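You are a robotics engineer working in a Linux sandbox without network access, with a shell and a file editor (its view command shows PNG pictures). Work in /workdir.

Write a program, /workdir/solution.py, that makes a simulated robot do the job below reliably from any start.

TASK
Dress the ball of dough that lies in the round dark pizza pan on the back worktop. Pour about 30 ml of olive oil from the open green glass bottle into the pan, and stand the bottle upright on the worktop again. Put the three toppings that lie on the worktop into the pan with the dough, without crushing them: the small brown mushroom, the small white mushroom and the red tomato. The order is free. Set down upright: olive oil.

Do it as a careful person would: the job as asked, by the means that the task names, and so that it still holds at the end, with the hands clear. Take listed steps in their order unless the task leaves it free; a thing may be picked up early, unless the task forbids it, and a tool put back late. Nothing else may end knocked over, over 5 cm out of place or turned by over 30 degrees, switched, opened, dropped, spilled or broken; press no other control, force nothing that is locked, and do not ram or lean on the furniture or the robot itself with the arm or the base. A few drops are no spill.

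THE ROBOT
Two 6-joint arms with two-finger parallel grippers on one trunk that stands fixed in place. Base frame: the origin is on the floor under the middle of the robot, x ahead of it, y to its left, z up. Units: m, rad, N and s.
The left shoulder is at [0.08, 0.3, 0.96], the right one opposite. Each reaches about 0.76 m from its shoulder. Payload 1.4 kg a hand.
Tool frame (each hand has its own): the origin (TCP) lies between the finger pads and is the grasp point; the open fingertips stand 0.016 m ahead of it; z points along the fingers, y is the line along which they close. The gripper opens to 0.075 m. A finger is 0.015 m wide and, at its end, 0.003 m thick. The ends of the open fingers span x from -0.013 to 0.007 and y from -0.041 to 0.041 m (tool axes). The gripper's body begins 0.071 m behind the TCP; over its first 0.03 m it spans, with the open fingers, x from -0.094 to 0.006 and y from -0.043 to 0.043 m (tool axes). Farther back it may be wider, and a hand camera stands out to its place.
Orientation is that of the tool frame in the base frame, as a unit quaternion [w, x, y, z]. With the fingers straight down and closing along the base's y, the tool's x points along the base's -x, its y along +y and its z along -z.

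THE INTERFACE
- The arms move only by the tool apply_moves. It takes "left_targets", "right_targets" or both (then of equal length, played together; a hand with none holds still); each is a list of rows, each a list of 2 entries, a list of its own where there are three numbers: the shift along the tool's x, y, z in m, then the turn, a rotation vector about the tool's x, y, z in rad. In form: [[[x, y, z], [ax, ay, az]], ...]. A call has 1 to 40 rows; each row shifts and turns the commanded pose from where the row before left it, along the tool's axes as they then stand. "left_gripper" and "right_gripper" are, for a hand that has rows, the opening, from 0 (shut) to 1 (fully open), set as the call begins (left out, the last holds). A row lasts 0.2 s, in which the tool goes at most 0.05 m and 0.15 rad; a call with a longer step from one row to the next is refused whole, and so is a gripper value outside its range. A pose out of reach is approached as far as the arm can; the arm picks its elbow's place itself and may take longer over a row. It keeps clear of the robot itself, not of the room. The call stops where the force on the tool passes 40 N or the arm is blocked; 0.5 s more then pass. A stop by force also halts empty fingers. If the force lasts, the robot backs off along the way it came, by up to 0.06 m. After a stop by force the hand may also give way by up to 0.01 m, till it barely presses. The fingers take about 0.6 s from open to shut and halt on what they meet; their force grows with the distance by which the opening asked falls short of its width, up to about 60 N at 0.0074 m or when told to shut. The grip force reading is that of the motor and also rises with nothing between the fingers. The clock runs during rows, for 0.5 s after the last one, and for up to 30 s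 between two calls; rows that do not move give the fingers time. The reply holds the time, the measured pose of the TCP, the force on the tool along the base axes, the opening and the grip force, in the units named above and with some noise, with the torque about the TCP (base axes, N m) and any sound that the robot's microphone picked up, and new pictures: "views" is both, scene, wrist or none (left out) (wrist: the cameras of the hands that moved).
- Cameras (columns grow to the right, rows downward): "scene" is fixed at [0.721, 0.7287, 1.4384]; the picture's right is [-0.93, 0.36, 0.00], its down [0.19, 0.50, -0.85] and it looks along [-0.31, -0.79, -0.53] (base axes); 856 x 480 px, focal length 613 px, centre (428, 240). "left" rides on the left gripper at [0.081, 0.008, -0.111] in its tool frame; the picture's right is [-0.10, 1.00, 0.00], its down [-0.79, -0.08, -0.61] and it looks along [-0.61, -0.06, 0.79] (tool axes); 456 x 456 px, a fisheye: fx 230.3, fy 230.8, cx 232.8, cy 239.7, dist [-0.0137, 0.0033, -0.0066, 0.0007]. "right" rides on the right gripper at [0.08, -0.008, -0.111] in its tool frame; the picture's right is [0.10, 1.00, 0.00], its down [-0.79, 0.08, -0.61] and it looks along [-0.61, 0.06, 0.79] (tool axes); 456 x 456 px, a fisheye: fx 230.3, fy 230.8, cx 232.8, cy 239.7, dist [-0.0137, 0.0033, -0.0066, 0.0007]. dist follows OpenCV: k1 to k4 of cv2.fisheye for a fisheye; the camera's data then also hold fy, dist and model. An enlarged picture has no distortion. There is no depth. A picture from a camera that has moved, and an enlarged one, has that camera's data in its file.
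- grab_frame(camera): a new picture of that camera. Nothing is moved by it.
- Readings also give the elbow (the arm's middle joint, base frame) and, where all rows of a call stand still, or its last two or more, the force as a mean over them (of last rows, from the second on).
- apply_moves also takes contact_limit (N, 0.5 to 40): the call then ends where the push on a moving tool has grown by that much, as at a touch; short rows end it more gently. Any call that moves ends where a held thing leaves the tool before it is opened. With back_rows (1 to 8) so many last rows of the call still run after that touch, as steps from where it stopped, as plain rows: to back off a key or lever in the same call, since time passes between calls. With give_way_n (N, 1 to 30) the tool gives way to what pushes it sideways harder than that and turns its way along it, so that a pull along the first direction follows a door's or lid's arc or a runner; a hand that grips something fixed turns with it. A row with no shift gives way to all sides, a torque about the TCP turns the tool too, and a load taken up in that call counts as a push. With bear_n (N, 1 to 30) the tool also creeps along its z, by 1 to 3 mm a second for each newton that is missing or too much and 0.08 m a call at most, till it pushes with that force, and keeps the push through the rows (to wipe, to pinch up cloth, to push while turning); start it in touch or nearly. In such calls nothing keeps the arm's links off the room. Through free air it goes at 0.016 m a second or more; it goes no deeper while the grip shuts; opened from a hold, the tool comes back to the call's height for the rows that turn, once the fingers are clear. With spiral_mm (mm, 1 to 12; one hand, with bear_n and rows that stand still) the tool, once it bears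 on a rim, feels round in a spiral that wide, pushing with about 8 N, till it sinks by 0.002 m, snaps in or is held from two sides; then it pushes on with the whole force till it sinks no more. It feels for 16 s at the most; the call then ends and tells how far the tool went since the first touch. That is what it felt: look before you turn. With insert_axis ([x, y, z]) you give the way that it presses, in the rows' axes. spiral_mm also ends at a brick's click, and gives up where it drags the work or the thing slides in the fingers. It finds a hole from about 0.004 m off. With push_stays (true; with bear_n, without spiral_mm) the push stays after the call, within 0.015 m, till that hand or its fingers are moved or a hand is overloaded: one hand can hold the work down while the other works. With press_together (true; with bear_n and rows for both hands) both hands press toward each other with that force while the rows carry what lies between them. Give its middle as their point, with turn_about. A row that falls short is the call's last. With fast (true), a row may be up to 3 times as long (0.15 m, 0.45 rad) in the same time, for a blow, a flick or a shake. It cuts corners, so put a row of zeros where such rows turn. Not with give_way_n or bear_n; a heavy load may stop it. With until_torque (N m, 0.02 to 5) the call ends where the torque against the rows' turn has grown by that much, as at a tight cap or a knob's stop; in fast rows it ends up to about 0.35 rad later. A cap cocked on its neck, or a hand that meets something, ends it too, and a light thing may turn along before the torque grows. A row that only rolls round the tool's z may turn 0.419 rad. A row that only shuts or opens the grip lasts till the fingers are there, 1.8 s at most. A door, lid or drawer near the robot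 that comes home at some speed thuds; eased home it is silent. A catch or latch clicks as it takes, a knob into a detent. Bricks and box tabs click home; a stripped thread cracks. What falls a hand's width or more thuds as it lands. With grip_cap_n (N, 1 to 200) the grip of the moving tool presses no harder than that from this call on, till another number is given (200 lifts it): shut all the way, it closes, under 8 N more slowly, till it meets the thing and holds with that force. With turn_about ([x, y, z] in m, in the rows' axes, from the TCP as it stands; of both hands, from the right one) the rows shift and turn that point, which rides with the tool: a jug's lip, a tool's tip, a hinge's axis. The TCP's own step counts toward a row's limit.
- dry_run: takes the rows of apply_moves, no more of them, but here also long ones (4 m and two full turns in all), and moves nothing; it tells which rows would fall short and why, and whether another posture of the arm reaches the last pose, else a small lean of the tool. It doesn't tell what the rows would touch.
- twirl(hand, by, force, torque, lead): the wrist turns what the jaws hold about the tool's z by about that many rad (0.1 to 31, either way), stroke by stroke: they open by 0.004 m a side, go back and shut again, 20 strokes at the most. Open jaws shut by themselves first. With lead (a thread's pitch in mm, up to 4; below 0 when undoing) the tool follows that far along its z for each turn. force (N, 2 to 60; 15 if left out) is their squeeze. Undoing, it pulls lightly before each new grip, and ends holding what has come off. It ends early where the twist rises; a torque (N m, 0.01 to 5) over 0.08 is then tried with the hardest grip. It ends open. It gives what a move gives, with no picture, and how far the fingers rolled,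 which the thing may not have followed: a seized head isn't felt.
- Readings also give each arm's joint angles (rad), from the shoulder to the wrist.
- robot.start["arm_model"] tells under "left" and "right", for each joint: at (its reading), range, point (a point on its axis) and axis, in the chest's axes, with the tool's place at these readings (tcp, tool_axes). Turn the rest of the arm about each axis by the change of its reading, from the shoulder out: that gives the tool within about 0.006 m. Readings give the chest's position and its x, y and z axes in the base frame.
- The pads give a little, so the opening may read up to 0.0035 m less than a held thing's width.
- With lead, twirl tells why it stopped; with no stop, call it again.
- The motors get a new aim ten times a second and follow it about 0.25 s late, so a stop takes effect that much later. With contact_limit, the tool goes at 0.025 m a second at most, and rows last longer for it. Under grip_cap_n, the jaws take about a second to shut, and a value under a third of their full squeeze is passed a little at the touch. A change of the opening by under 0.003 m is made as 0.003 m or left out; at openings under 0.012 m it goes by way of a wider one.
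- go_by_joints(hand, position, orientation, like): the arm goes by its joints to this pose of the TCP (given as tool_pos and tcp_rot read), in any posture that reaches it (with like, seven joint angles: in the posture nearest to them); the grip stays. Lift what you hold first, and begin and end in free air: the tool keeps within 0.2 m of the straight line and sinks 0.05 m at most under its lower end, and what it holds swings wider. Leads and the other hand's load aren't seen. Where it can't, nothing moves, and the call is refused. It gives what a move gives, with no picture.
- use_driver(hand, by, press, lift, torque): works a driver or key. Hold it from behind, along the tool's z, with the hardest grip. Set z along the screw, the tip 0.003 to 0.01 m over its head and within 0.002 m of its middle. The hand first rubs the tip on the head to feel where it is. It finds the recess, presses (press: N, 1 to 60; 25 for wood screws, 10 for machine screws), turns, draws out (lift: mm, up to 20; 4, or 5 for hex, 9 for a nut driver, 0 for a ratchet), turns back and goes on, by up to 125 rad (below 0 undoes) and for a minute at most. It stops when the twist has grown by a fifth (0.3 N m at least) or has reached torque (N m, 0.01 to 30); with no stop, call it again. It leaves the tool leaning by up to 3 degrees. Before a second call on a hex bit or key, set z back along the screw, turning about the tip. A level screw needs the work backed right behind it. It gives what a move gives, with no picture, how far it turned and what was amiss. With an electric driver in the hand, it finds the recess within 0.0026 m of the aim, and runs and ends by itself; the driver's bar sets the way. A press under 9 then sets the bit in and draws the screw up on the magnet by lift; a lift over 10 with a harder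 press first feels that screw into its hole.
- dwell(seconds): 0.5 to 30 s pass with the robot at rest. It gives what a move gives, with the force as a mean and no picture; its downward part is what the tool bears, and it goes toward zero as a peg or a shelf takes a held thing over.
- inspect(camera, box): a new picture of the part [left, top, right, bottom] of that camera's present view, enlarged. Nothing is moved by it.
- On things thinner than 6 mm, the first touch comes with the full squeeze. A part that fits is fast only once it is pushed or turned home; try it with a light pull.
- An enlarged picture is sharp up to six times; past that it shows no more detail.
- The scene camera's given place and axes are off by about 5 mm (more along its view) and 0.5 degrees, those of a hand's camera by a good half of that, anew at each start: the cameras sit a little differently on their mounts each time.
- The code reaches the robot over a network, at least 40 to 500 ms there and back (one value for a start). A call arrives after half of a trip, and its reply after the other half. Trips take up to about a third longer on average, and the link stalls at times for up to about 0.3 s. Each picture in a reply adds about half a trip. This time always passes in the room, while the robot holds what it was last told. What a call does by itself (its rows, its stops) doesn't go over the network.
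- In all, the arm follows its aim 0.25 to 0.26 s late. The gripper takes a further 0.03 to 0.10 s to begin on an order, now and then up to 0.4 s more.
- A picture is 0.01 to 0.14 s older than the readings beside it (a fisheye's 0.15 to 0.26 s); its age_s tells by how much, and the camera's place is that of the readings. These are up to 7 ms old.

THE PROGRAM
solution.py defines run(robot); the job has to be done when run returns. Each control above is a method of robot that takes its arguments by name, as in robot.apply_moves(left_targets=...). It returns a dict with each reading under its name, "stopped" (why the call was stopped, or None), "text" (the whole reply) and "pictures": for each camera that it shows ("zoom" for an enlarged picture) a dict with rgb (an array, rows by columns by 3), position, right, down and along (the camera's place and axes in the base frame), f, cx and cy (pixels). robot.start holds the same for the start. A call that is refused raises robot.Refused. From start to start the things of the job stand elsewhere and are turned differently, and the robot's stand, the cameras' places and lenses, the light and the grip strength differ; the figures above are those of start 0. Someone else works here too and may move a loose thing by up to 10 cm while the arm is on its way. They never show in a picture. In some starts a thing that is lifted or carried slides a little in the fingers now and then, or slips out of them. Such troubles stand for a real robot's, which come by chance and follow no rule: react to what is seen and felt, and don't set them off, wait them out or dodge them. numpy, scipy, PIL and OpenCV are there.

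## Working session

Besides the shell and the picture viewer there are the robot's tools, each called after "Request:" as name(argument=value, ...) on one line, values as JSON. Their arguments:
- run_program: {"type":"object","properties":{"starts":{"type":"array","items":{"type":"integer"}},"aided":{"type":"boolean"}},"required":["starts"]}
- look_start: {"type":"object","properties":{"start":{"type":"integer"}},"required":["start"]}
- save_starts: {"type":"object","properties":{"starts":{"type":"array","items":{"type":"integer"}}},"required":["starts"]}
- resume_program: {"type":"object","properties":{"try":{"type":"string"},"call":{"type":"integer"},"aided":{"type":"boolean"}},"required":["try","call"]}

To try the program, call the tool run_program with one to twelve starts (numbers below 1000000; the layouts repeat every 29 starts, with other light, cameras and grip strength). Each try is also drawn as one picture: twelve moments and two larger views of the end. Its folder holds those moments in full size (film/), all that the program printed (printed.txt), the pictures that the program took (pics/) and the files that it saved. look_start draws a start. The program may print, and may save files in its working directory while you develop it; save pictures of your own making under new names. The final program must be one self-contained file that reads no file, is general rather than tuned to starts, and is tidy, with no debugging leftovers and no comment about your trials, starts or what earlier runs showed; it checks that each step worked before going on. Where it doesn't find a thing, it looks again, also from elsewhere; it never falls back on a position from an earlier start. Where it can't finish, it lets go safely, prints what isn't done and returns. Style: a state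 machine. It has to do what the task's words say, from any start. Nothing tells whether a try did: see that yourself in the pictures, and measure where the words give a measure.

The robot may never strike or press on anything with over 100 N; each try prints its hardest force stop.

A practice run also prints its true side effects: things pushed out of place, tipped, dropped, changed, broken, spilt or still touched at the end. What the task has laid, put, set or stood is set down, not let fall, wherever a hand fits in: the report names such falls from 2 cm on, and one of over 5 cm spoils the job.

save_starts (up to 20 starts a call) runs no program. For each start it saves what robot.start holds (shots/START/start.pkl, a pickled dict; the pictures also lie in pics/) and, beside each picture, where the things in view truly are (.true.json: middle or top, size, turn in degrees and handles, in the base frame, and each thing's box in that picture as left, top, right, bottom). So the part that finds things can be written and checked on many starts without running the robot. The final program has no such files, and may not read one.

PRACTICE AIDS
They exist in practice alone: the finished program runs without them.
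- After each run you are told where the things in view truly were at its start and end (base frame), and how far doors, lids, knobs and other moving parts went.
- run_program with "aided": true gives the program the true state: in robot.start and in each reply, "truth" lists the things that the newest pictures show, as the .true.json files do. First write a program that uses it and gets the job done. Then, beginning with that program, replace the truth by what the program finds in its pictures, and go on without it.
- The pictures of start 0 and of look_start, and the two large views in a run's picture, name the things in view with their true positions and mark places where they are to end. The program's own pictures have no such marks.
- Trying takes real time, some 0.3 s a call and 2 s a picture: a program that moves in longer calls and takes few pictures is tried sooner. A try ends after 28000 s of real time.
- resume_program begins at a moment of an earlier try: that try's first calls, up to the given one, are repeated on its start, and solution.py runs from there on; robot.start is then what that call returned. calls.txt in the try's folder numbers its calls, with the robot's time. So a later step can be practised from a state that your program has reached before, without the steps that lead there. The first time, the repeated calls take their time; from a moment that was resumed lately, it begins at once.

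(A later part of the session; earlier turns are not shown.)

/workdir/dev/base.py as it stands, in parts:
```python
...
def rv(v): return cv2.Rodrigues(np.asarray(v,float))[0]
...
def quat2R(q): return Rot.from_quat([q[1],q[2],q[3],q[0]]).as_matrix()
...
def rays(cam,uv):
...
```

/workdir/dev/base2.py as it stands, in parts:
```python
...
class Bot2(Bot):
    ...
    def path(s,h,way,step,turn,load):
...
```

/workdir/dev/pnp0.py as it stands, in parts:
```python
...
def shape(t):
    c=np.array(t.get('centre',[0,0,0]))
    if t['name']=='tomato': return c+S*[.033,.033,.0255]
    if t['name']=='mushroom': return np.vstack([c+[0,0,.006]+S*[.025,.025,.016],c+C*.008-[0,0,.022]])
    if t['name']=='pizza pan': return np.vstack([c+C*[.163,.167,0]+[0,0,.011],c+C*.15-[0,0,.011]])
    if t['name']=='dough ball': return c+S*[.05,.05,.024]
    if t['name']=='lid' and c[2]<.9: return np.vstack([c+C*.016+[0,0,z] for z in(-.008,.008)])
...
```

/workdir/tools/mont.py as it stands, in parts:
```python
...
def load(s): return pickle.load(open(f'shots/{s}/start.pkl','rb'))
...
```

Request:
run_program(starts=[10,16,26,25,4,18], aided=true)

```text
start 10: the program ran to its end; ended at 14 s after 5 calls; force stops 0; side effects: none; picture: runs/011_start10/film.png
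truly, at the start (base frame, m): olive oil bottle middle [0.578, 0.312, 0.919], turned 9.0 degrees; pizza pan middle [0.52, 0.0, 0.831], turned -90.0 degrees; back counter worktop top [0.598, -0.305, 0.82], turned -90.0 degrees; mushroom middle [0.395, 0.236, 0.842], turned -155.0 degrees; mushroom middle [0.349, -0.26, 0.842], turned -26.0 degrees; tomato middle [0.637, -0.242, 0.846], turned 5.0 degrees; lid middle [0.55, 0.4, 0.828], turned -90.0 degrees; pepper mill middle [0.623, 0.241, 0.871], turned -90.0 degrees; pepper mill head middle [0.623, 0.241, 0.943], turned to 0.0 degrees (shut 0.0, open 360.0); caper jar middle [0.707, 0.39, 0.886], turned -140.0 degrees; dough ball middle [0.52, 0.0, 0.844]; lid middle [0.707, 0.39, 0.949], turned -140.0 degrees; mixer bowl middle [0.53, 0.617, 0.936], turned -90.0 degrees; stand mixer middle [0.6, 0.635, 0.932], turned -90.0 degrees; stand mixer speed dial middle [0.685, 0.562, 1.108], turned to 0.0 degrees (shut 0.0, open 120.0)
truly, at the end (base frame, m): olive oil bottle middle [0.578, 0.312, 0.919], turned 9.0 degrees; pizza pan middle [0.52, 0.0, 0.831], turned -90.0 degrees; back counter worktop top [0.598, -0.305, 0.82], turned -90.0 degrees; mushroom middle [0.395, 0.236, 0.842], turned -155.0 degrees; mushroom middle [0.349, -0.26, 0.842], turned -26.0 degrees; tomato middle [0.637, -0.242, 0.846], turned 5.0 degrees; dough ball middle [0.52, 0.0, 0.844]; pepper mill head middle [0.623, 0.241, 0.943], turned to 0.0 degrees (shut 0.0, open 360.0); pepper mill middle [0.623, 0.241, 0.871], turned -90.0 degrees; lid middle [0.55, 0.4, 0.828], turned -90.0 degrees; lid middle [0.707, 0.39, 0.949], turned -140.0 degrees
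truly, parts that move: pepper mill head turns from 0 (shut) to 360 (open) degrees: 0 at the start, 0 to 0 on the way, 0 at the end; stand mixer speed dial turns from 0 (shut) to 120 (open) degrees: 0 at the start, 0 to 0 on the way, 0 at the end; top left back counter drawer slides from 0 (shut) to 455 (open) mm: 0 at the start, 0 to 0 on the way, 0 at the end; stand mixer head turns from 0 (shut) to 50 (open) degrees: -0 at the start, -0 to -0 on the way, -0 at the end; stand mixer beater turns from 0 (shut) to 180 (open) degrees: 0 at the start, 0 to 0 on the way, 0 at the end
IK fail left [0.3  0.28 1.15]
IK fail right [ 0.3  -0.28  1.15]

start 16: the program ran to its end; ended at 11 s after 5 calls; force stops 0; side effects: none; picture: runs/011_start16/film.png
truly, at the start (base frame, m): olive oil bottle middle [0.498, 0.332, 0.919], turned -142.0 degrees; pizza pan middle [0.57, 0.05, 0.831], turned -90.0 degrees; back counter worktop top [0.648, -0.255, 0.82], turned -90.0 degrees; mushroom middle [0.407, 0.3, 0.842], turned 139.0 degrees; mushroom middle [0.4, -0.186, 0.842], turned -14.0 degrees; tomato middle [0.554, -0.295, 0.846], turned -168.0 degrees; lid middle [0.6, 0.45, 0.828], turned -90.0 degrees; dough ball middle [0.57, 0.05, 0.844]; pepper mill middle [0.673, 0.291, 0.871], turned -90.0 degrees; pepper mill head middle [0.673, 0.291, 0.943], turned to 0.0 degrees (shut 0.0, open 360.0); top left back counter drawer middle [0.588, 0.534, 0.709], slid to 0.0 (shut 0.0, open 0.455); middle back counter cupboard door middle [0.397, -0.353, 0.47], turned to 0.0 degrees (shut 0.0, open 94.0)
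truly, at the end (base frame, m): olive oil bottle middle [0.498, 0.332, 0.919], turned -142.0 degrees; pizza pan middle [0.57, 0.05, 0.831], turned -90.0 degrees; back counter worktop top [0.648, -0.255, 0.82], turned -90.0 degrees; mushroom middle [0.407, 0.3, 0.842], turned 139.0 degrees; mushroom middle [0.4, -0.186, 0.842], turned -14.0 degrees; tomato middle [0.554, -0.295, 0.846], turned -168.0 degrees; dough ball middle [0.57, 0.05, 0.844]; pepper mill head middle [0.673, 0.291, 0.943], turned to 0.0 degrees (shut 0.0, open 360.0); pepper mill middle [0.673, 0.291, 0.871], turned -90.0 degrees; lid middle [0.6, 0.45, 0.828], turned -90.0 degrees; lid middle [0.757, 0.44, 0.949], turned -140.0 degrees
truly, parts that move: pepper mill head turns from 0 (shut) to 360 (open) degrees: 0 at the start, 0 to 0 on the way, 0 at the end; top left back counter drawer slides from 0 (shut) to 455 (open) mm: 0 at the start, 0 to 0 on the way, 0 at the end; middle back counter cupboard door turns from 0 (shut) to 94 (open) degrees: 0 at the start, 0 to 0 on the way, 0 at the end; stand mixer beater turns from 0 (shut) to 180 (open) degrees: 0 at the start, 0 to 0 on the way, 0 at the end
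IK fail left [0.3  0.28 1.15]
IK fail right [ 0.3  -0.28  1.15]

start 26: the program ran to its end; ended at 10 s after 5 calls; force stops 0; side effects: none; picture: runs/011_start26/film.png
truly, at the start (base frame, m): olive oil bottle middle [0.399, 0.255, 0.919], turned -55.0 degrees; pizza pan middle [0.52, -0.05, 0.831], turned -90.0 degrees; back counter worktop top [0.598, -0.355, 0.82], turned -90.0 degrees; mushroom middle [0.495, 0.222, 0.842], turned -37.0 degrees; mushroom middle [0.335, -0.269, 0.842], turned 34.0 degrees; tomato middle [0.505, -0.342, 0.846], turned 1.0 degrees; lid middle [0.55, 0.35, 0.828], turned -90.0 degrees; pepper mill middle [0.623, 0.191, 0.871], turned -90.0 degrees; pepper mill head middle [0.623, 0.191, 0.943], turned to 0.0 degrees (shut 0.0, open 360.0); caper jar middle [0.707, 0.34, 0.886], turned -140.0 degrees; lid middle [0.707, 0.34, 0.949], turned -140.0 degrees; mixer bowl middle [0.53, 0.567, 0.936], turned -90.0 degrees; dough ball middle [0.52, -0.05, 0.844]; stand mixer middle [0.6, 0.585, 0.932], turned -90.0 degrees; stand mixer speed dial middle [0.685, 0.512, 1.108], turned to 0.0 degrees (shut 0.0, open 120.0); stand mixer head middle [0.611, 0.585, 1.106], turned to -0.0 degrees (shut 0.0, open 50.0)
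truly, at the end (base frame, m): olive oil bottle middle [0.399, 0.255, 0.919], turned -55.0 degrees; pizza pan middle [0.52, -0.05, 0.831], turned -90.0 degrees; back counter worktop top [0.598, -0.355, 0.82], turned -90.0 degrees; mushroom middle [0.495, 0.222, 0.842], turned -37.0 degrees; mushroom middle [0.335, -0.269, 0.842], turned 34.0 degrees; tomato middle [0.505, -0.342, 0.846], turned 1.0 degrees; dough ball middle [0.52, -0.05, 0.844]
truly, parts that move: pepper mill head turns from 0 (shut) to 360 (open) degrees: 0 at the start, 0 to 0 on the way, 0 at the end; stand mixer speed dial turns from 0 (shut) to 120 (open) degrees: 0 at the start, 0 to 0 on the way, 0 at the end; stand mixer head turns from 0 (shut) to 50 (open) degrees: -0 at the start, -0 to -0 on the way, -0 at the end; stand mixer beater turns from 0 (shut) to 180 (open) degrees: 0 at the start, 0 to 0 on the way, 0 at the end
IK fail left [0.4981 0.3021 0.9552]
IK fail left [0.4981 0.3021 0.9885]
IK fail left [0.4981 0.3021 1.0218]
IK fail left [0.4981 0.3021 1.0552]
IK fail left [0.4981 0.3021 1.0885]
IK fail left [0.4651 0.2984 1.0987]
IK fail left [0.3  0.28 1.15]
IK fail right [ 0.3  -0.28  1.15]
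!! None ["left hand out of reach, approached as far as the arm can: row 6 (row 6: the arm would meet the robot's body; short by 0.007 m and 0.017 rad)"]
!! None ["left hand out of reach, approached as far as the arm can: row 1 (row 1: the arm would meet the robot's body; short by 0.037 m and 0.0 rad)"]
!! None ['left hand out of reach, approached as far as the arm can: row 1 (row 1: joint 4 at its end (1 is at the shoulder); short by 0.006 m and 0.052 rad)']

start 25: the program ran to its end; ended at 15 s after 5 calls; force stops 0; side effects: none; picture: runs/011_start25/film.png
truly, at the start (base frame, m): olive oil bottle middle [0.546, 0.355, 0.919], turned 88.0 degrees; pizza pan middle [0.62, 0.0, 0.831], turned -90.0 degrees; back counter worktop top [0.698, -0.305, 0.82], turned -90.0 degrees; mushroom middle [0.514, 0.265, 0.842], turned -162.0 degrees; mushroom middle [0.487, -0.344, 0.842], turned -54.0 degrees; tomato middle [0.762, -0.252, 0.846], turned -174.0 degrees; mixer bowl middle [0.63, 0.617, 0.936], turned -90.0 degrees; stand mixer beater middle [0.63, 0.635, 0.951], turned to 0.0 degrees (shut 0.0, open 180.0); lid middle [0.65, 0.4, 0.828], turned -90.0 degrees; top left back counter drawer middle [0.638, 0.484, 0.709], slid to 0.0 (shut 0.0, open 0.455); dough ball middle [0.62, 0.0, 0.844]; middle back counter cupboard door middle [0.447, -0.403, 0.47], turned to 0.0 degrees (shut 0.0, open 94.0); stand mixer middle [0.7, 0.635, 0.932], turned -90.0 degrees; second left back counter drawer middle [0.638, 0.484, 0.581], slid to 0.0 (shut 0.0, open 0.455)
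truly, at the end (base frame, m): olive oil bottle middle [0.546, 0.355, 0.919], turned 88.0 degrees; pizza pan middle [0.62, 0.0, 0.831], turned -90.0 degrees; back counter worktop top [0.698, -0.305, 0.82], turned -90.0 degrees; mushroom middle [0.514, 0.265, 0.842], turned -162.0 degrees; mushroom middle [0.487, -0.344, 0.842], turned -54.0 degrees; tomato middle [0.762, -0.252, 0.846], turned -174.0 degrees; dough ball middle [0.62, 0.0, 0.844]; pepper mill head middle [0.723, 0.241, 0.943], turned to 0.0 degrees (shut 0.0, open 360.0); pepper mill middle [0.723, 0.241, 0.871], turned -90.0 degrees; lid middle [0.65, 0.4, 0.828], turned -90.0 degrees
truly, parts that move: stand mixer beater turns from 0 (shut) to 180 (open) degrees: 0 at the start, 0 to 0 on the way, 0 at the end; top left back counter drawer slides from 0 (shut) to 455 (open) mm: 0 at the start, 0 to 0 on the way, 0 at the end; middle back counter cupboard door turns from 0 (shut) to 94 (open) degrees: 0 at the start, 0 to 0 on the way, 0 at the end; second left back counter drawer slides from 0 (shut) to 455 (open) mm: 0 at the start, 0 to 0 on the way, 0 at the end; pepper mill head turns from 0 (shut) to 360 (open) degrees: 0 at the start, 0 to 0 on the way, 0 at the end; stand mixer head turns from 0 (shut) to 50 (open) degrees: -0 at the start, -0 to -0 on the way, -0 at the end; stand mixer speed dial turns from 0 (shut) to 120 (open) degrees: 0 at the start, 0 to 0 on the way, 0 at the end
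IK fail left [0.3283 0.5348 1.0581]
IK fail left [0.3283 0.5348 1.0914]
IK fail left [0.3243 0.4984 1.0998]
IK fail left [0.3202 0.462  1.1081]
IK fail left [0.304  0.3164 1.1416]
IK fail left [0.3  0.28 1.15]
IK fail right [ 0.3  -0.28  1.15]

start 4: the program ran to its end; ended at 15 s after 5 calls; force stops 0; side effects: none; picture: runs/011_start4/film.png
truly, at the start (base frame, m): olive oil bottle middle [0.494, 0.416, 0.919], turned 118.0 degrees; pizza pan middle [0.57, 0.05, 0.831], turned -90.0 degrees; back counter worktop top [0.648, -0.255, 0.82], turned -90.0 degrees; mushroom middle [0.423, 0.292, 0.842], turned -155.0 degrees; mushroom middle [0.489, -0.274, 0.842], turned -33.0 degrees; tomato middle [0.598, -0.274, 0.846], turned 73.0 degrees; mixer bowl middle [0.58, 0.667, 0.936], turned -90.0 degrees; stand mixer beater middle [0.58, 0.685, 0.951], turned to 0.0 degrees (shut 0.0, open 180.0); lid middle [0.6, 0.45, 0.828], turned -90.0 degrees; top left back counter drawer middle [0.588, 0.534, 0.709], slid to 0.0 (shut 0.0, open 0.455); dough ball middle [0.57, 0.05, 0.844]; stand mixer middle [0.65, 0.685, 0.932], turned -90.0 degrees; second left back counter drawer middle [0.588, 0.534, 0.581], slid to 0.0 (shut 0.0, open 0.455); middle back counter cupboard door middle [0.397, -0.353, 0.47], turned to 0.0 degrees (shut 0.0, open 94.0); stand mixer head middle [0.661, 0.685, 1.106], turned to -0.0 degrees (shut 0.0, open 50.0); pepper mill middle [0.673, 0.291, 0.871], turned -90.0 degrees
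truly, at the end (base frame, m): olive oil bottle middle [0.494, 0.416, 0.919], turned 118.0 degrees; pizza pan middle [0.57, 0.05, 0.831], turned -90.0 degrees; back counter worktop top [0.648, -0.255, 0.82], turned -90.0 degrees; mushroom middle [0.423, 0.292, 0.842], turned -155.0 degrees; mushroom middle [0.489, -0.274, 0.842], turned -33.0 degrees; tomato middle [0.598, -0.274, 0.846], turned 73.0 degrees; dough ball middle [0.57, 0.05, 0.844]; pepper mill head middle [0.673, 0.291, 0.943], turned to 0.0 degrees (shut 0.0, open 360.0); pepper mill middle [0.673, 0.291, 0.871], turned -90.0 degrees; lid middle [0.6, 0.45, 0.828], turned -90.0 degrees; lid middle [0.757, 0.44, 0.949], turned -140.0 degrees
truly, parts that move: stand mixer beater turns from 0 (shut) to 180 (open) degrees: 0 at the start, 0 to 0 on the way, 0 at the end; top left back counter drawer slides from 0 (shut) to 455 (open) mm: 0 at the start, 0 to 0 on the way, 0 at the end; second left back counter drawer slides from 0 (shut) to 455 (open) mm: 0 at the start, 0 to 0 on the way, 0 at the end; middle back counter cupboard door turns from 0 (shut) to 94 (open) degrees: 0 at the start, 0 to 0 on the way, 0 at the end; stand mixer head turns from 0 (shut) to 50 (open) degrees: -0 at the start, -0 to -0 on the way, -0 at the end; pepper mill head turns from 0 (shut) to 360 (open) degrees: 0 at the start, 0 to 0 on the way, 0 at the end; stand mixer speed dial turns from 0 (shut) to 120 (open) degrees: 0 at the start, 0 to 0 on the way, 0 at the end
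IK fail left [0.3072 0.552  1.0881]
IK fail left [0.3062 0.5131 1.0969]
IK fail left [0.3051 0.4743 1.1058]
IK fail left [0.3041 0.4354 1.1146]
IK fail left [0.3031 0.3966 1.1235]
IK fail left [0.3021 0.3577 1.1323]
IK fail left [0.301  0.3189 1.1412]
IK fail left [0.3  0.28 1.15]
IK fail right [ 0.3  -0.28  1.15]

start 18: the program ran to its end; ended at 12 s after 5 calls; force stops 0; side effects: none; picture: runs/011_start18/film.png
truly, at the start (base frame, m): olive oil bottle middle [0.652, 0.316, 0.919], turned 89.0 degrees; pizza pan middle [0.57, 0.0, 0.831], turned -90.0 degrees; back counter worktop top [0.648, -0.305, 0.82], turned -90.0 degrees; mushroom middle [0.507, 0.233, 0.842], turned -74.0 degrees; mushroom middle [0.447, -0.244, 0.842], turned -173.0 degrees; tomato middle [0.603, -0.278, 0.846], turned 153.0 degrees; lid middle [0.6, 0.4, 0.828], turned -90.0 degrees; pepper mill middle [0.673, 0.241, 0.871], turned -90.0 degrees; pepper mill head middle [0.673, 0.241, 0.943], turned to 0.0 degrees (shut 0.0, open 360.0); top left back counter drawer middle [0.588, 0.484, 0.709], slid to 0.0 (shut 0.0, open 0.455); dough ball middle [0.57, 0.0, 0.844]; caper jar middle [0.757, 0.39, 0.886], turned -140.0 degrees; mixer bowl middle [0.58, 0.617, 0.936], turned -90.0 degrees; lid middle [0.757, 0.39, 0.949], turned -140.0 degrees; second left back counter drawer middle [0.588, 0.484, 0.581], slid to 0.0 (shut 0.0, open 0.455); middle back counter cupboard door middle [0.397, -0.403, 0.47], turned to 0.0 degrees (shut 0.0, open 94.0)
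truly, at the end (base frame, m): olive oil bottle middle [0.652, 0.316, 0.919], turned 89.0 degrees; pizza pan middle [0.57, 0.0, 0.831], turned -90.0 degrees; back counter worktop top [0.648, -0.305, 0.82], turned -90.0 degrees; mushroom middle [0.507, 0.233, 0.842], turned -74.0 degrees; mushroom middle [0.447, -0.244, 0.842], turned -173.0 degrees; tomato middle [0.603, -0.278, 0.846], turned 153.0 degrees; dough ball middle [0.57, 0.0, 0.844]; pepper mill head middle [0.673, 0.241, 0.943], turned to 0.0 degrees (shut 0.0, open 360.0); pepper mill middle [0.673, 0.241, 0.871], turned -90.0 degrees; lid middle [0.6, 0.4, 0.828], turned -90.0 degrees
truly, parts that move: pepper mill head turns from 0 (shut) to 360 (open) degrees: 0 at the start, 0 to 0 on the way, 0 at the end; top left back counter drawer slides from 0 (shut) to 455 (open) mm: 0 at the start, 0 to 0 on the way, 0 at the end; second left back counter drawer slides from 0 (shut) to 455 (open) mm: 0 at the start, 0 to 0 on the way, 0 at the end; middle back counter cupboard door turns from 0 (shut) to 94 (open) degrees: 0 at the start, 0 to 0 on the way, 0 at the end; stand mixer beater turns from 0 (shut) to 180 (open) degrees: 0 at the start, 0 to 0 on the way, 0 at the end; stand mixer speed dial turns from 0 (shut) to 120 (open) degrees: 0 at the start, 0 to 0 on the way, 0 at the end; stand mixer head turns from 0 (shut) to 50 (open) degrees: -0 at the start, -0 to -0 on the way, -0 at the end
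IK fail left [0.3  0.28 1.15]
IK fail right [ 0.3  -0.28  1.15]
```

```bash
cd /workdir; ls runs
```

```text
003_start0
004_start0
005_start0
006_start0
007_start0
008_start0
009_start0
010_start0
011_start10
011_start16
011_start18
011_start25
011_start26
011_start4
```

```bash
cd /workdir && cat > dev/a4.py <<'E'
import sys;sys.path.insert(0,'dev')
from base import *
g=lambda im:(255*(im/255.)**0.7).astype(np.uint8)[::-1,::-1,::-1]
rows=[]
for s in (10,16,26,25,4,18):
    L=pickle.load(open(f'runs/011_start{s}/log.pkl','rb'))
    ims=[g(L[i][2]['pictures']['left']['rgb'])[176:] for i in (1,2,3)]+[g(L[1][2]['pictures']['right']['rgb'])[176:]]
    rows.append(np.hstack(ims))
cv2.imwrite('view/a.png',cv2.resize(np.vstack(rows),None,fx=.85,fy=.85,interpolation=cv2.INTER_AREA))
E
python3 dev/a4.py
```

```text
(no output)
```

View /workdir/view/a.png

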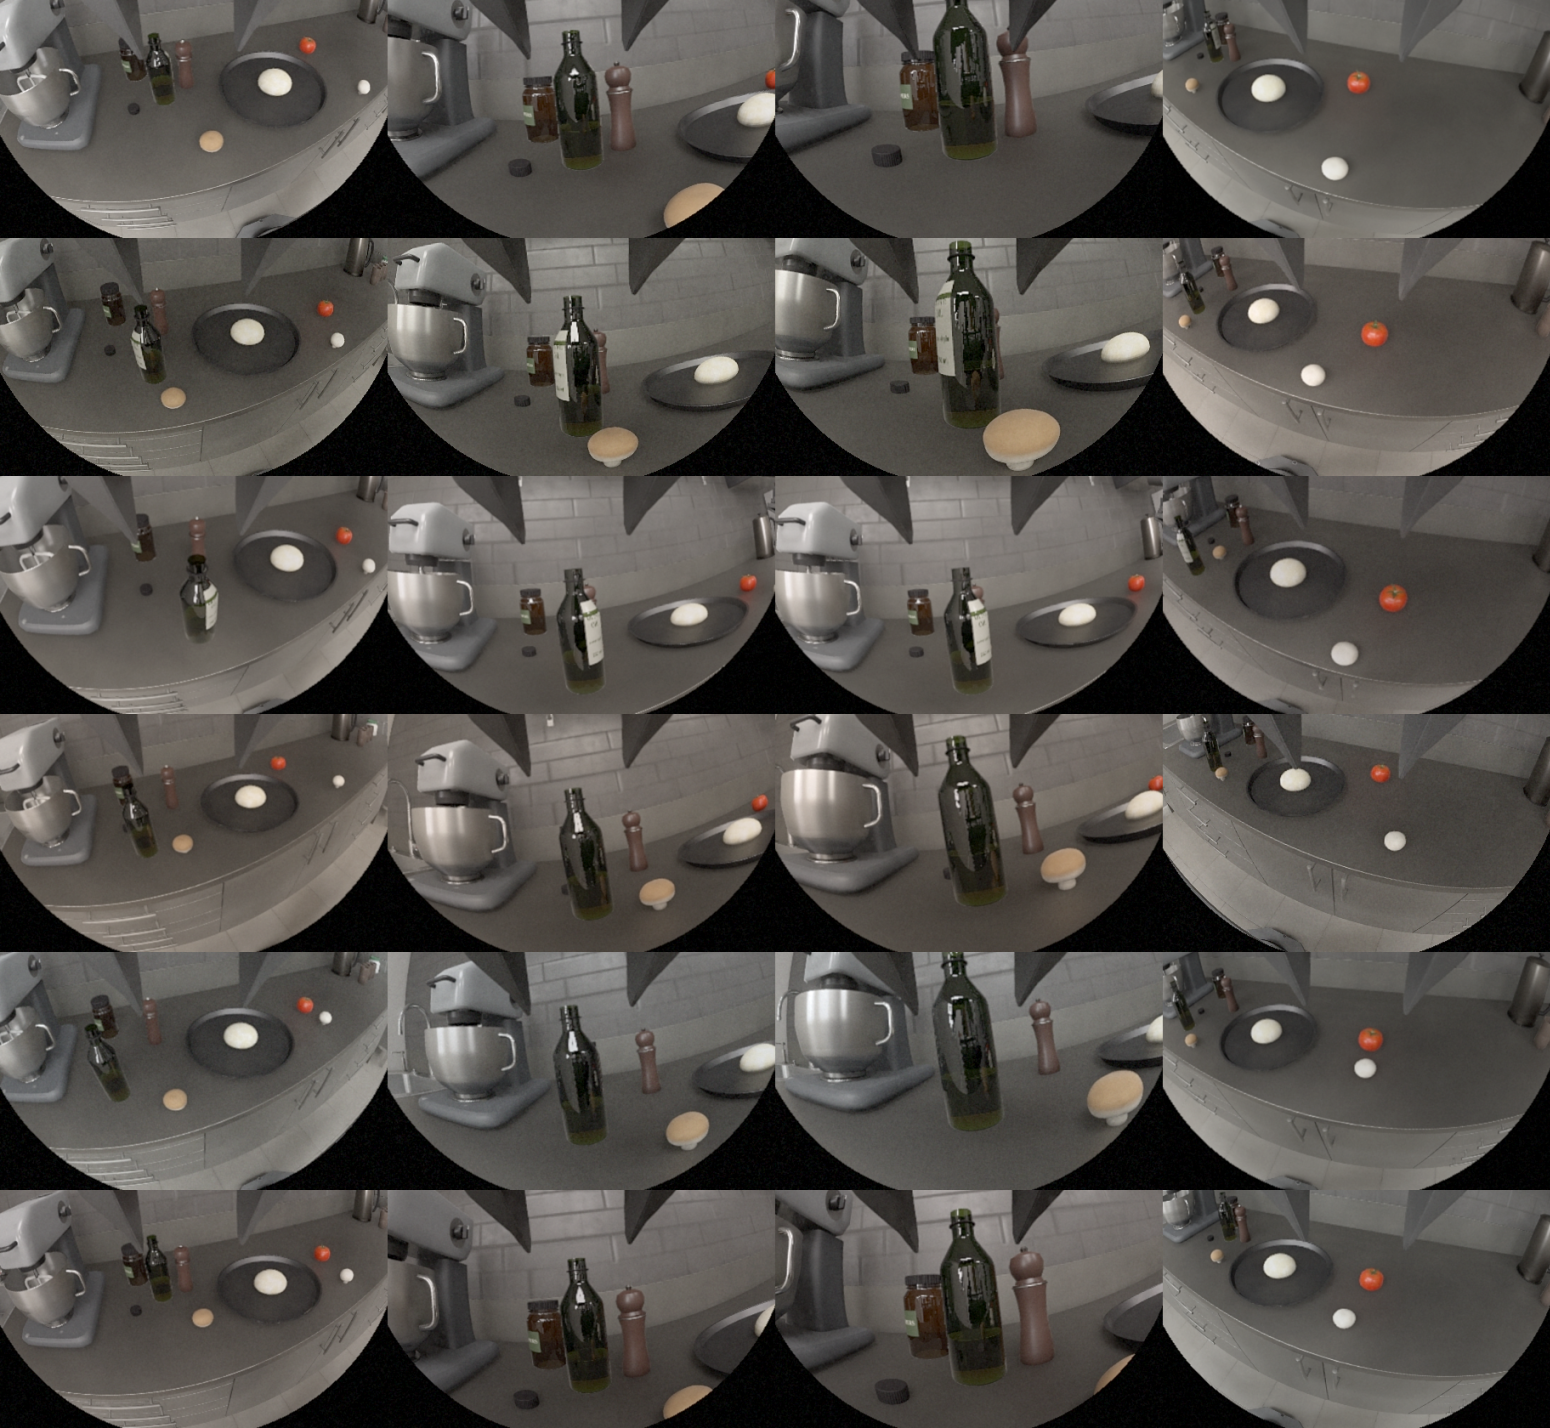

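```bash
cd /workdir && cat > dev/vis.py <<'E'
from base import *
TOP=0.82
BALLS={'tomato':(0.033,0.0255),'brown':(0.025,0.030),'white':(0.025,0.030),'dough':(0.05,0.026)}
def tones(cam):
    """lightness relative to the worktop, redness and yellowness"""
    rgb=cv2.GaussianBlur(cam['rgb'].astype(np.float32),(0,0),0.8)+4
    h,w=rgb.shape[:2]
    v,u=np.mgrid[2:h:6,2:w:6];u=u.ravel();v=v.ravel()
    d=rays(cam,np.c_[u,v]);t=(TOP-cam['position'][2])/np.minimum(d[:,2],-1e-6)
    P=cam['position']+d*t[:,None]
    on=(P[:,0]>0.42)&(P[:,0]<0.85)&(abs(P[:,1])<0.6)&(rgb[v,u,1]>22)
    if on.sum()<50: on=rgb[v,u,1]>22
    s=rgb[v[on],u[on]]
    lg=np.log(rgb);ls=np.log(s)
    return rgb.mean(2)/np.median(s.mean(1)),lg[...,0]-lg[...,1]-np.median(ls[:,0]-ls[:,1]),lg[...,1]-lg[...,2]-np.median(ls[:,1]-ls[:,2])
def blobs(cam,mask):
    out=[]
    mask=cv2.morphologyEx(mask.astype(np.uint8),cv2.MORPH_OPEN,np.ones((3,3),np.uint8))
    for c in cv2.findContours(mask,cv2.RETR_EXTERNAL,cv2.CHAIN_APPROX_NONE)[0]:
        if len(c)<14: continue
        d=rays(cam,c[:,0]);m=d.mean(0);m/=np.linalg.norm(m)
        if (d@m).min()<0.8: continue
        e1=np.cross(m,cam['down']);e1/=np.linalg.norm(e1);e2=np.cross(m,e1)
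        xy=(np.c_[d@e1,d@e2]/(d@m)[:,None]*1000).astype(np.float32)
        hull=cv2.convexHull(xy);M=cv2.moments(hull)
        if M['m00']<1: continue
        ev=np.linalg.eigvalsh(np.array([[M['mu20'],M['mu11']],[M['mu11'],M['mu02']]])/M['m00'])
        b,a=2*np.sqrt(ev)
        way=m+(e1*M['m10']+e2*M['m01'])/M['m00']/1000;way/=np.linalg.norm(way)
        out.append(dict(way=way,ang=np.arctan(a/1000)+0.5/cam['f'],ratio=b/a,fill=cv2.contourArea(xy)/(np.pi*a*b),uv=c[:,0].mean(0),n=len(c)))
    return out
def masks(cam):
    L,a,b=tones(cam)
    return {'tomato':(a>0.6)&(L>0.5),'brown':(a>0.09)&(a<0.5)&(b>0.1)&(L>1.0),'white':(L>1.55)&(abs(a)<0.1)&(b<0.2)},(L,a,b)
def truth(L):
    T={}
    for l in L:
        for t in l[2].get('truth',[]):
            n=t['name']
            if n=='mushroom': n='brown' if t['centre'][1]>0 else 'white'
            n={'dough ball':'dough','olive oil bottle':'bottle','pizza pan':'pan','pepper mill':'mill'}.get(n,n)
            if 'centre' in t: T.setdefault(n,np.array(t['centre']))
    return T
def moved(cam,x,tcp):
    R=rv(x[:3]);c=dict(cam)
    for k in('right','down','along'):c[k]=R@cam[k]
    c['position']=tcp+R@(cam['position']-tcp)+x[3:];return c
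E
cat > dev/pnp1.py <<'E'
import sys;sys.path.insert(0,'dev')
from vis import *
out={}
for s in (10,16,26,25,4,18):
    L=pickle.load(open(f'runs/011_start{s}/log.pkl','rb'));T=truth(L)
    for h in('left','right'):
      for i,l in enumerate(L):
        cam=l[2]['pictures'].get(h)
        if cam is None: continue
        tcp=np.array(l[2][h+'_tool_pos']);Rt=quat2R(l[2][h+'_tcp_rot'])
        M,(LL,a,b)=masks(cam);B={k:blobs(cam,m) for k,m in M.items()};B['dough']=B['white']
        obs=[]
        for k,(r,z) in BALLS.items():
            P=np.r_[T[k][:2],TOP+z];v=P-cam['position'];d=np.linalg.norm(v)
            c=[o for o in B[k] if o['way']@v/d>np.cos(.25) and abs(np.log(r/np.sin(o['ang'])/d))<0.2 and o['fill']>0.85 and o['ratio']>0.5 and np.hypot(*(o['uv']-[233,240]))+o['ang']*230<240]
            if c: obs.append((k,P,r,max(c,key=lambda o:o['way']@v)))
        if len(obs)<2: continue
        def f(x):
            R=rv(x[:3]);pos=tcp+R@(cam['position']-tcp)+x[3:];res=[]
            for k,P,r,o in obs:
                v=P-pos;d=np.linalg.norm(v);res+=list((R@o['way']-v/d)*230)+[(o['ang']-np.arcsin(r/d))*230]
            return np.r_[res,x[3:]/0.015]
        r=least_squares(f,np.zeros(6),loss='soft_l1')
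        out[s,h,i]=(moved(cam,r.x,tcp),T,len(obs))
        print(s,h[0],i,f"deg {np.round(np.degrees(r.x[:3]),1)} tool {np.round(np.degrees(Rt.T@r.x[:3]),1)} mm {np.round(r.x[3:]*1e3).astype(int)} rms {np.sqrt(np.mean(r.fun**2)):.1f}",' '.join(f"{k[0]}{r.fun[4*j+3]:+.1f}/{o['ang']*230:.0f}" for j,(k,P,_,o) in enumerate(obs)))
pickle.dump(out,open('dev/pnp1.pkl','wb'))
E
python3 dev/pnp1.py
```

```text
10 l 1 deg [1.7 2.4 2.1] tool [-2.1  2.6 -1.3] mm [-6  3 -2] rms 0.5 t+1.0/10 b+0.9/14 w+0.5/9 d+0.8/20
10 l 5 deg [4.1 2.4 1. ] tool [-2.3  4.3  0.6] mm [ 0  9 -2] rms 0.5 t+1.0/13 w+0.9/12 d+0.9/29
10 r 1 deg [-1.  -0.3  0.2] tool [ 0.8 -0.2 -0.6] mm [-6 -5 -2] rms 0.5 t+0.9/14 b-0.0/8 w+1.0/15 d+0.9/20
10 r 2 deg [-1.3 -0.5  0.3] tool [ 1.1 -0.3 -0.8] mm [-2 -3 -2] rms 0.8 t+0.9/16 b-0.7/9 w+0.6/22 d-1.8/21
10 r 3 deg [-3.2 -0.   0.2] tool [ 2.8  0.4 -1.6] mm [-2  0  5] rms 0.3 t+0.9/18 w-0.3/30
10 r 5 deg [-2.  -0.6 -0.3] tool [ 1.7  1.  -0.9] mm [-4 -6  1] rms 0.7 t+1.2/18 b-0.8/10 d+1.0/28
16 l 1 deg [-1.8 -2.9  1.1] tool [ 0.6 -3.2 -1.6] mm [-4  1  4] rms 0.5 t+1.1/11 b+0.9/14 w+0.5/9 d+0.8/20
16 l 5 deg [-2.1 -3.8 -0.6] tool [ 0.5 -4.3  0.4] mm [ 0 -3 -1] rms 0.1 t+0.4/13 d+0.0/30
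16 r 1 deg [ 1.9  6.2 -2.2] tool [-1.4  5.9  3.3] mm [  1  -4 -15] rms 0.5 t+1.0/16 b-0.8/7 w+0.9/14 d+0.6/19
16 r 2 deg [-0.4  5.4 -1.3] tool [-0.6  5.2  1.8] mm [  3  -9 -18] rms 0.4 t+0.2/20 b-1.0/8 w+0.6/23
16 r 3 deg [-0.2  3.9 -0.7] tool [-0.7  3.7  1.1] mm [  9  -6 -18] rms 0.8 t-2.1/23 b-0.8/9 w-1.5/32
16 r 5 deg [-4.3  8.3 -1.4] tool [-1.5  9.   2.7] mm [  9 -10  -2] rms 0.5 b-0.4/10 d+1.1/28
26 l 1 deg [ 1.5  1.2 -0.1] tool [-1.   1.4  0.7] mm [  5  -5 -10] rms 0.5 t+1.0/10 w+0.7/9 d+1.2/20
26 l 4 deg [-1.  -7.7 -1.9] tool [ 1.4 -7.8  1.1] mm [ 2 -2 -2] rms 0.3 t+0.8/10 d+0.5/18
26 l 5 deg [-0.8 -8.  -1.5] tool [ 0.7 -8.   1.5] mm [ 2 -1 -2] rms 0.3 t+1.0/10 d+0.5/18
26 r 0 deg [-0.7 -5.6 -2.1] tool [ 0.7 -5.6  2.1] mm [-16   1   4] rms 0.5 t-0.3/29 d+1.1/32
26 r 1 deg [ 0.1 -0.1  1.2] tool [-0.7 -0.1 -1. ] mm [ 3  4 -4] rms 0.3 b+0.7/9 d+0.6/21
26 r 2 deg [0.7 0.7 0.7] tool [-1.   0.6 -0.3] mm [ 2 -1 -6] rms 0.2 b-0.2/9 w+0.3/22
26 r 3 deg [0.7 1.7 0.7] tool [-1.1  1.6 -0.3] mm [ 1 -1 -3] rms 0.1 b-0.3/9 w+0.1/24
26 r 4 deg [2.1 1.6 1.7] tool [-2.6  1.8  0.3] mm [ 4 -4 -6] rms 0.4 t+0.8/23 d+0.7/26
26 r 5 deg [2.2 2.  0.4] tool [-1.9  2.   1.3] mm [ 4 -7 -6] rms 0.5 t+1.1/23 d+1.0/26
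25 l 0 deg [ 2.1 -4.9 -4. ] tool [-2.  -4.9  3.9] mm [ 6  1 -4] rms 0.3 t+0.2/8 b+0.7/15
25 l 1 deg [ 1.  -6.2 -3.5] tool [-0.2 -5.9  4.1] mm [-3 10  6] rms 0.6 t+1.0/10 b+1.3/13 w+0.8/8 d+0.9/18
25 l 2 deg [ 4.  -5.2 -2.4] tool [ 0.9 -5.6  4.1] mm [-5  0 13] rms 0.4 t+0.4/10 b-0.7/20
25 l 3 deg [ 2.8 -1.7 -2.2] tool [ 1.1 -2.   3.2] mm [-2  2 17] rms 0.4 t-0.5/10 b-0.2/27
25 l 4 deg [ 2.7 -6.3 -3.2] tool [ 1.5 -6.6  3.5] mm [-2  4 -1] rms 0.3 t+0.9/10 b-0.1/16
25 l 5 deg [ 0.  -6.  -3.7] tool [ 0.1 -5.2  4.7] mm [ 3 -2 18] rms 0.5 t+1.0/13 w+0.6/10 d+0.3/29
25 r 1 deg [-1.2  1.4  4.1] tool [-1.1  1.6 -4. ] mm [ 4 -3 -4] rms 0.5 t+0.9/12 b-0.1/7 w+0.7/13 d+0.8/19
25 r 2 deg [0.4 2.2 4.6] tool [-2.2  2.2 -4. ] mm [10 -5 -6] rms 0.3 t+0.7/16 w+0.3/22 d+0.5/23
25 r 3 deg [-5.2  1.1  4.4] tool [ 2.9  0.6 -6.2] mm [ 7  2 -3] rms 0.4 t+1.3/19 w+0.0/32
25 r 5 deg [-2.5  2.   3.6] tool [-1.7  3.2 -3.2] mm [11  1  1] rms 0.8 t+1.3/18 b-0.5/10 d+0.9/29
4 l 1 deg [ 0.6 -2.6 -3.4] tool [ 0.7 -2.5  3.5] mm [-6  3 -2] rms 0.6 t+1.1/10 b+1.2/15 w+0.7/8 d+1.2/21
4 l 5 deg [ 1.3 -1.7 -4. ] tool [ 1.1 -1.   4.3] mm [9 1 3] rms 0.3 t+0.6/13 w+0.3/10 d+0.2/29
4 r 0 deg [-2.1 -2.9 -4.2] tool [ 2.1 -2.8  4.2] mm [ 0  3 -3] rms 0.6 t+2.0/26 w-0.4/25
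4 r 1 deg [ 3.1  2.  -3.1] tool [-1.4  1.5  4.4] mm [ -3  -3 -10] rms 0.5 t+1.2/15 b+0.1/8 w+0.8/13 d+0.9/19
4 r 2 deg [ 3.3  1.8 -3.1] tool [-1.7  1.6  4.3] mm [ 2 -2 -7] rms 0.5 t+1.4/23 w+0.3/22 d+0.6/25
4 r 3 deg [ 2.9  2.1 -3.8] tool [-1.1  1.9  4.7] mm [3 0 0] rms 0.3 t+1.0/28 w-0.3/31
4 r 4 deg [ 4.6  2.9 -2.3] tool [-1.6  2.7  5.1] mm [  2   0 -11] rms 0.5 t+1.6/28 w-0.2/30
4 r 5 deg [-0.6  4.3 -1.8] tool [-1.   3.5  2.9] mm [ 6 -7 -1] rms 0.3 b-0.0/11 d+0.6/28
18 l 1 deg [ 1.2 -5.5  1.2] tool [-2.4 -5.2 -0. ] mm [1 5 4] rms 0.6 t+0.9/10 b+1.6/13 w+0.8/9 d+0.8/20
18 l 5 deg [-0.7 -5.1 -0.4] tool [-1.2 -4.7  1.6] mm [ 4 -2 16] rms 0.4 t+0.5/13 w+0.7/12 d+0.2/29
18 r 1 deg [-1.3  0.8  0.3] tool [ 0.8  1.  -0.8] mm [-2 -3 -7] rms 0.5 t+1.1/15 b+0.4/8 w+0.8/14 d+0.7/19
18 r 2 deg [-1.4  1.1  0.4] tool [ 0.9  1.3 -0.9] mm [ 2 -1 -4] rms 0.5 t+0.9/20 b-0.7/9 w+0.4/22 d+0.6/26
18 r 3 deg [-2.3  2.9 -0.6] tool [ 1.9  3.2 -0.2] mm [-4 -1  8] rms 0.8 t-1.6/21 b-0.5/10 w+1.4/31 d-1.5/27
18 r 4 deg [-0.3  2.  -0.1] tool [ 0.2  2.  -0.1] mm [ 1  1 -9] rms 0.5 t+1.4/28 w-0.1/33
18 r 5 deg [-2.1  0.3  0.2] tool [ 1.   1.7 -0.9] mm [-1 -6 -6] rms 0.7 t+1.4/21 b-0.0/10 w+0.6/22 d+0.9/28
```

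```bash
cd /workdir && cat > dev/a5.py <<'E'
import sys;sys.path.insert(0,'dev')
from vis import *
rows=[]
for s,i in ((10,1),(26,1),(25,1),(16,2),(18,3)):
    L=pickle.load(open(f'runs/011_start{s}/log.pkl','rb'))
    cam=L[i][2]['pictures']['left'];l,a,b=tones(cam)
    ims=[np.clip(128+np.log(l)*160,0,255),np.clip(128+a*500,0,255),np.clip(128+b*400,0,255)]
    rows.append(np.hstack([x[::-1,::-1][190:420] for x in ims]).astype(np.uint8))
cv2.imwrite('view/a.png',np.vstack(rows))
E
python3 dev/a5.py
```

```text
(no output)
```

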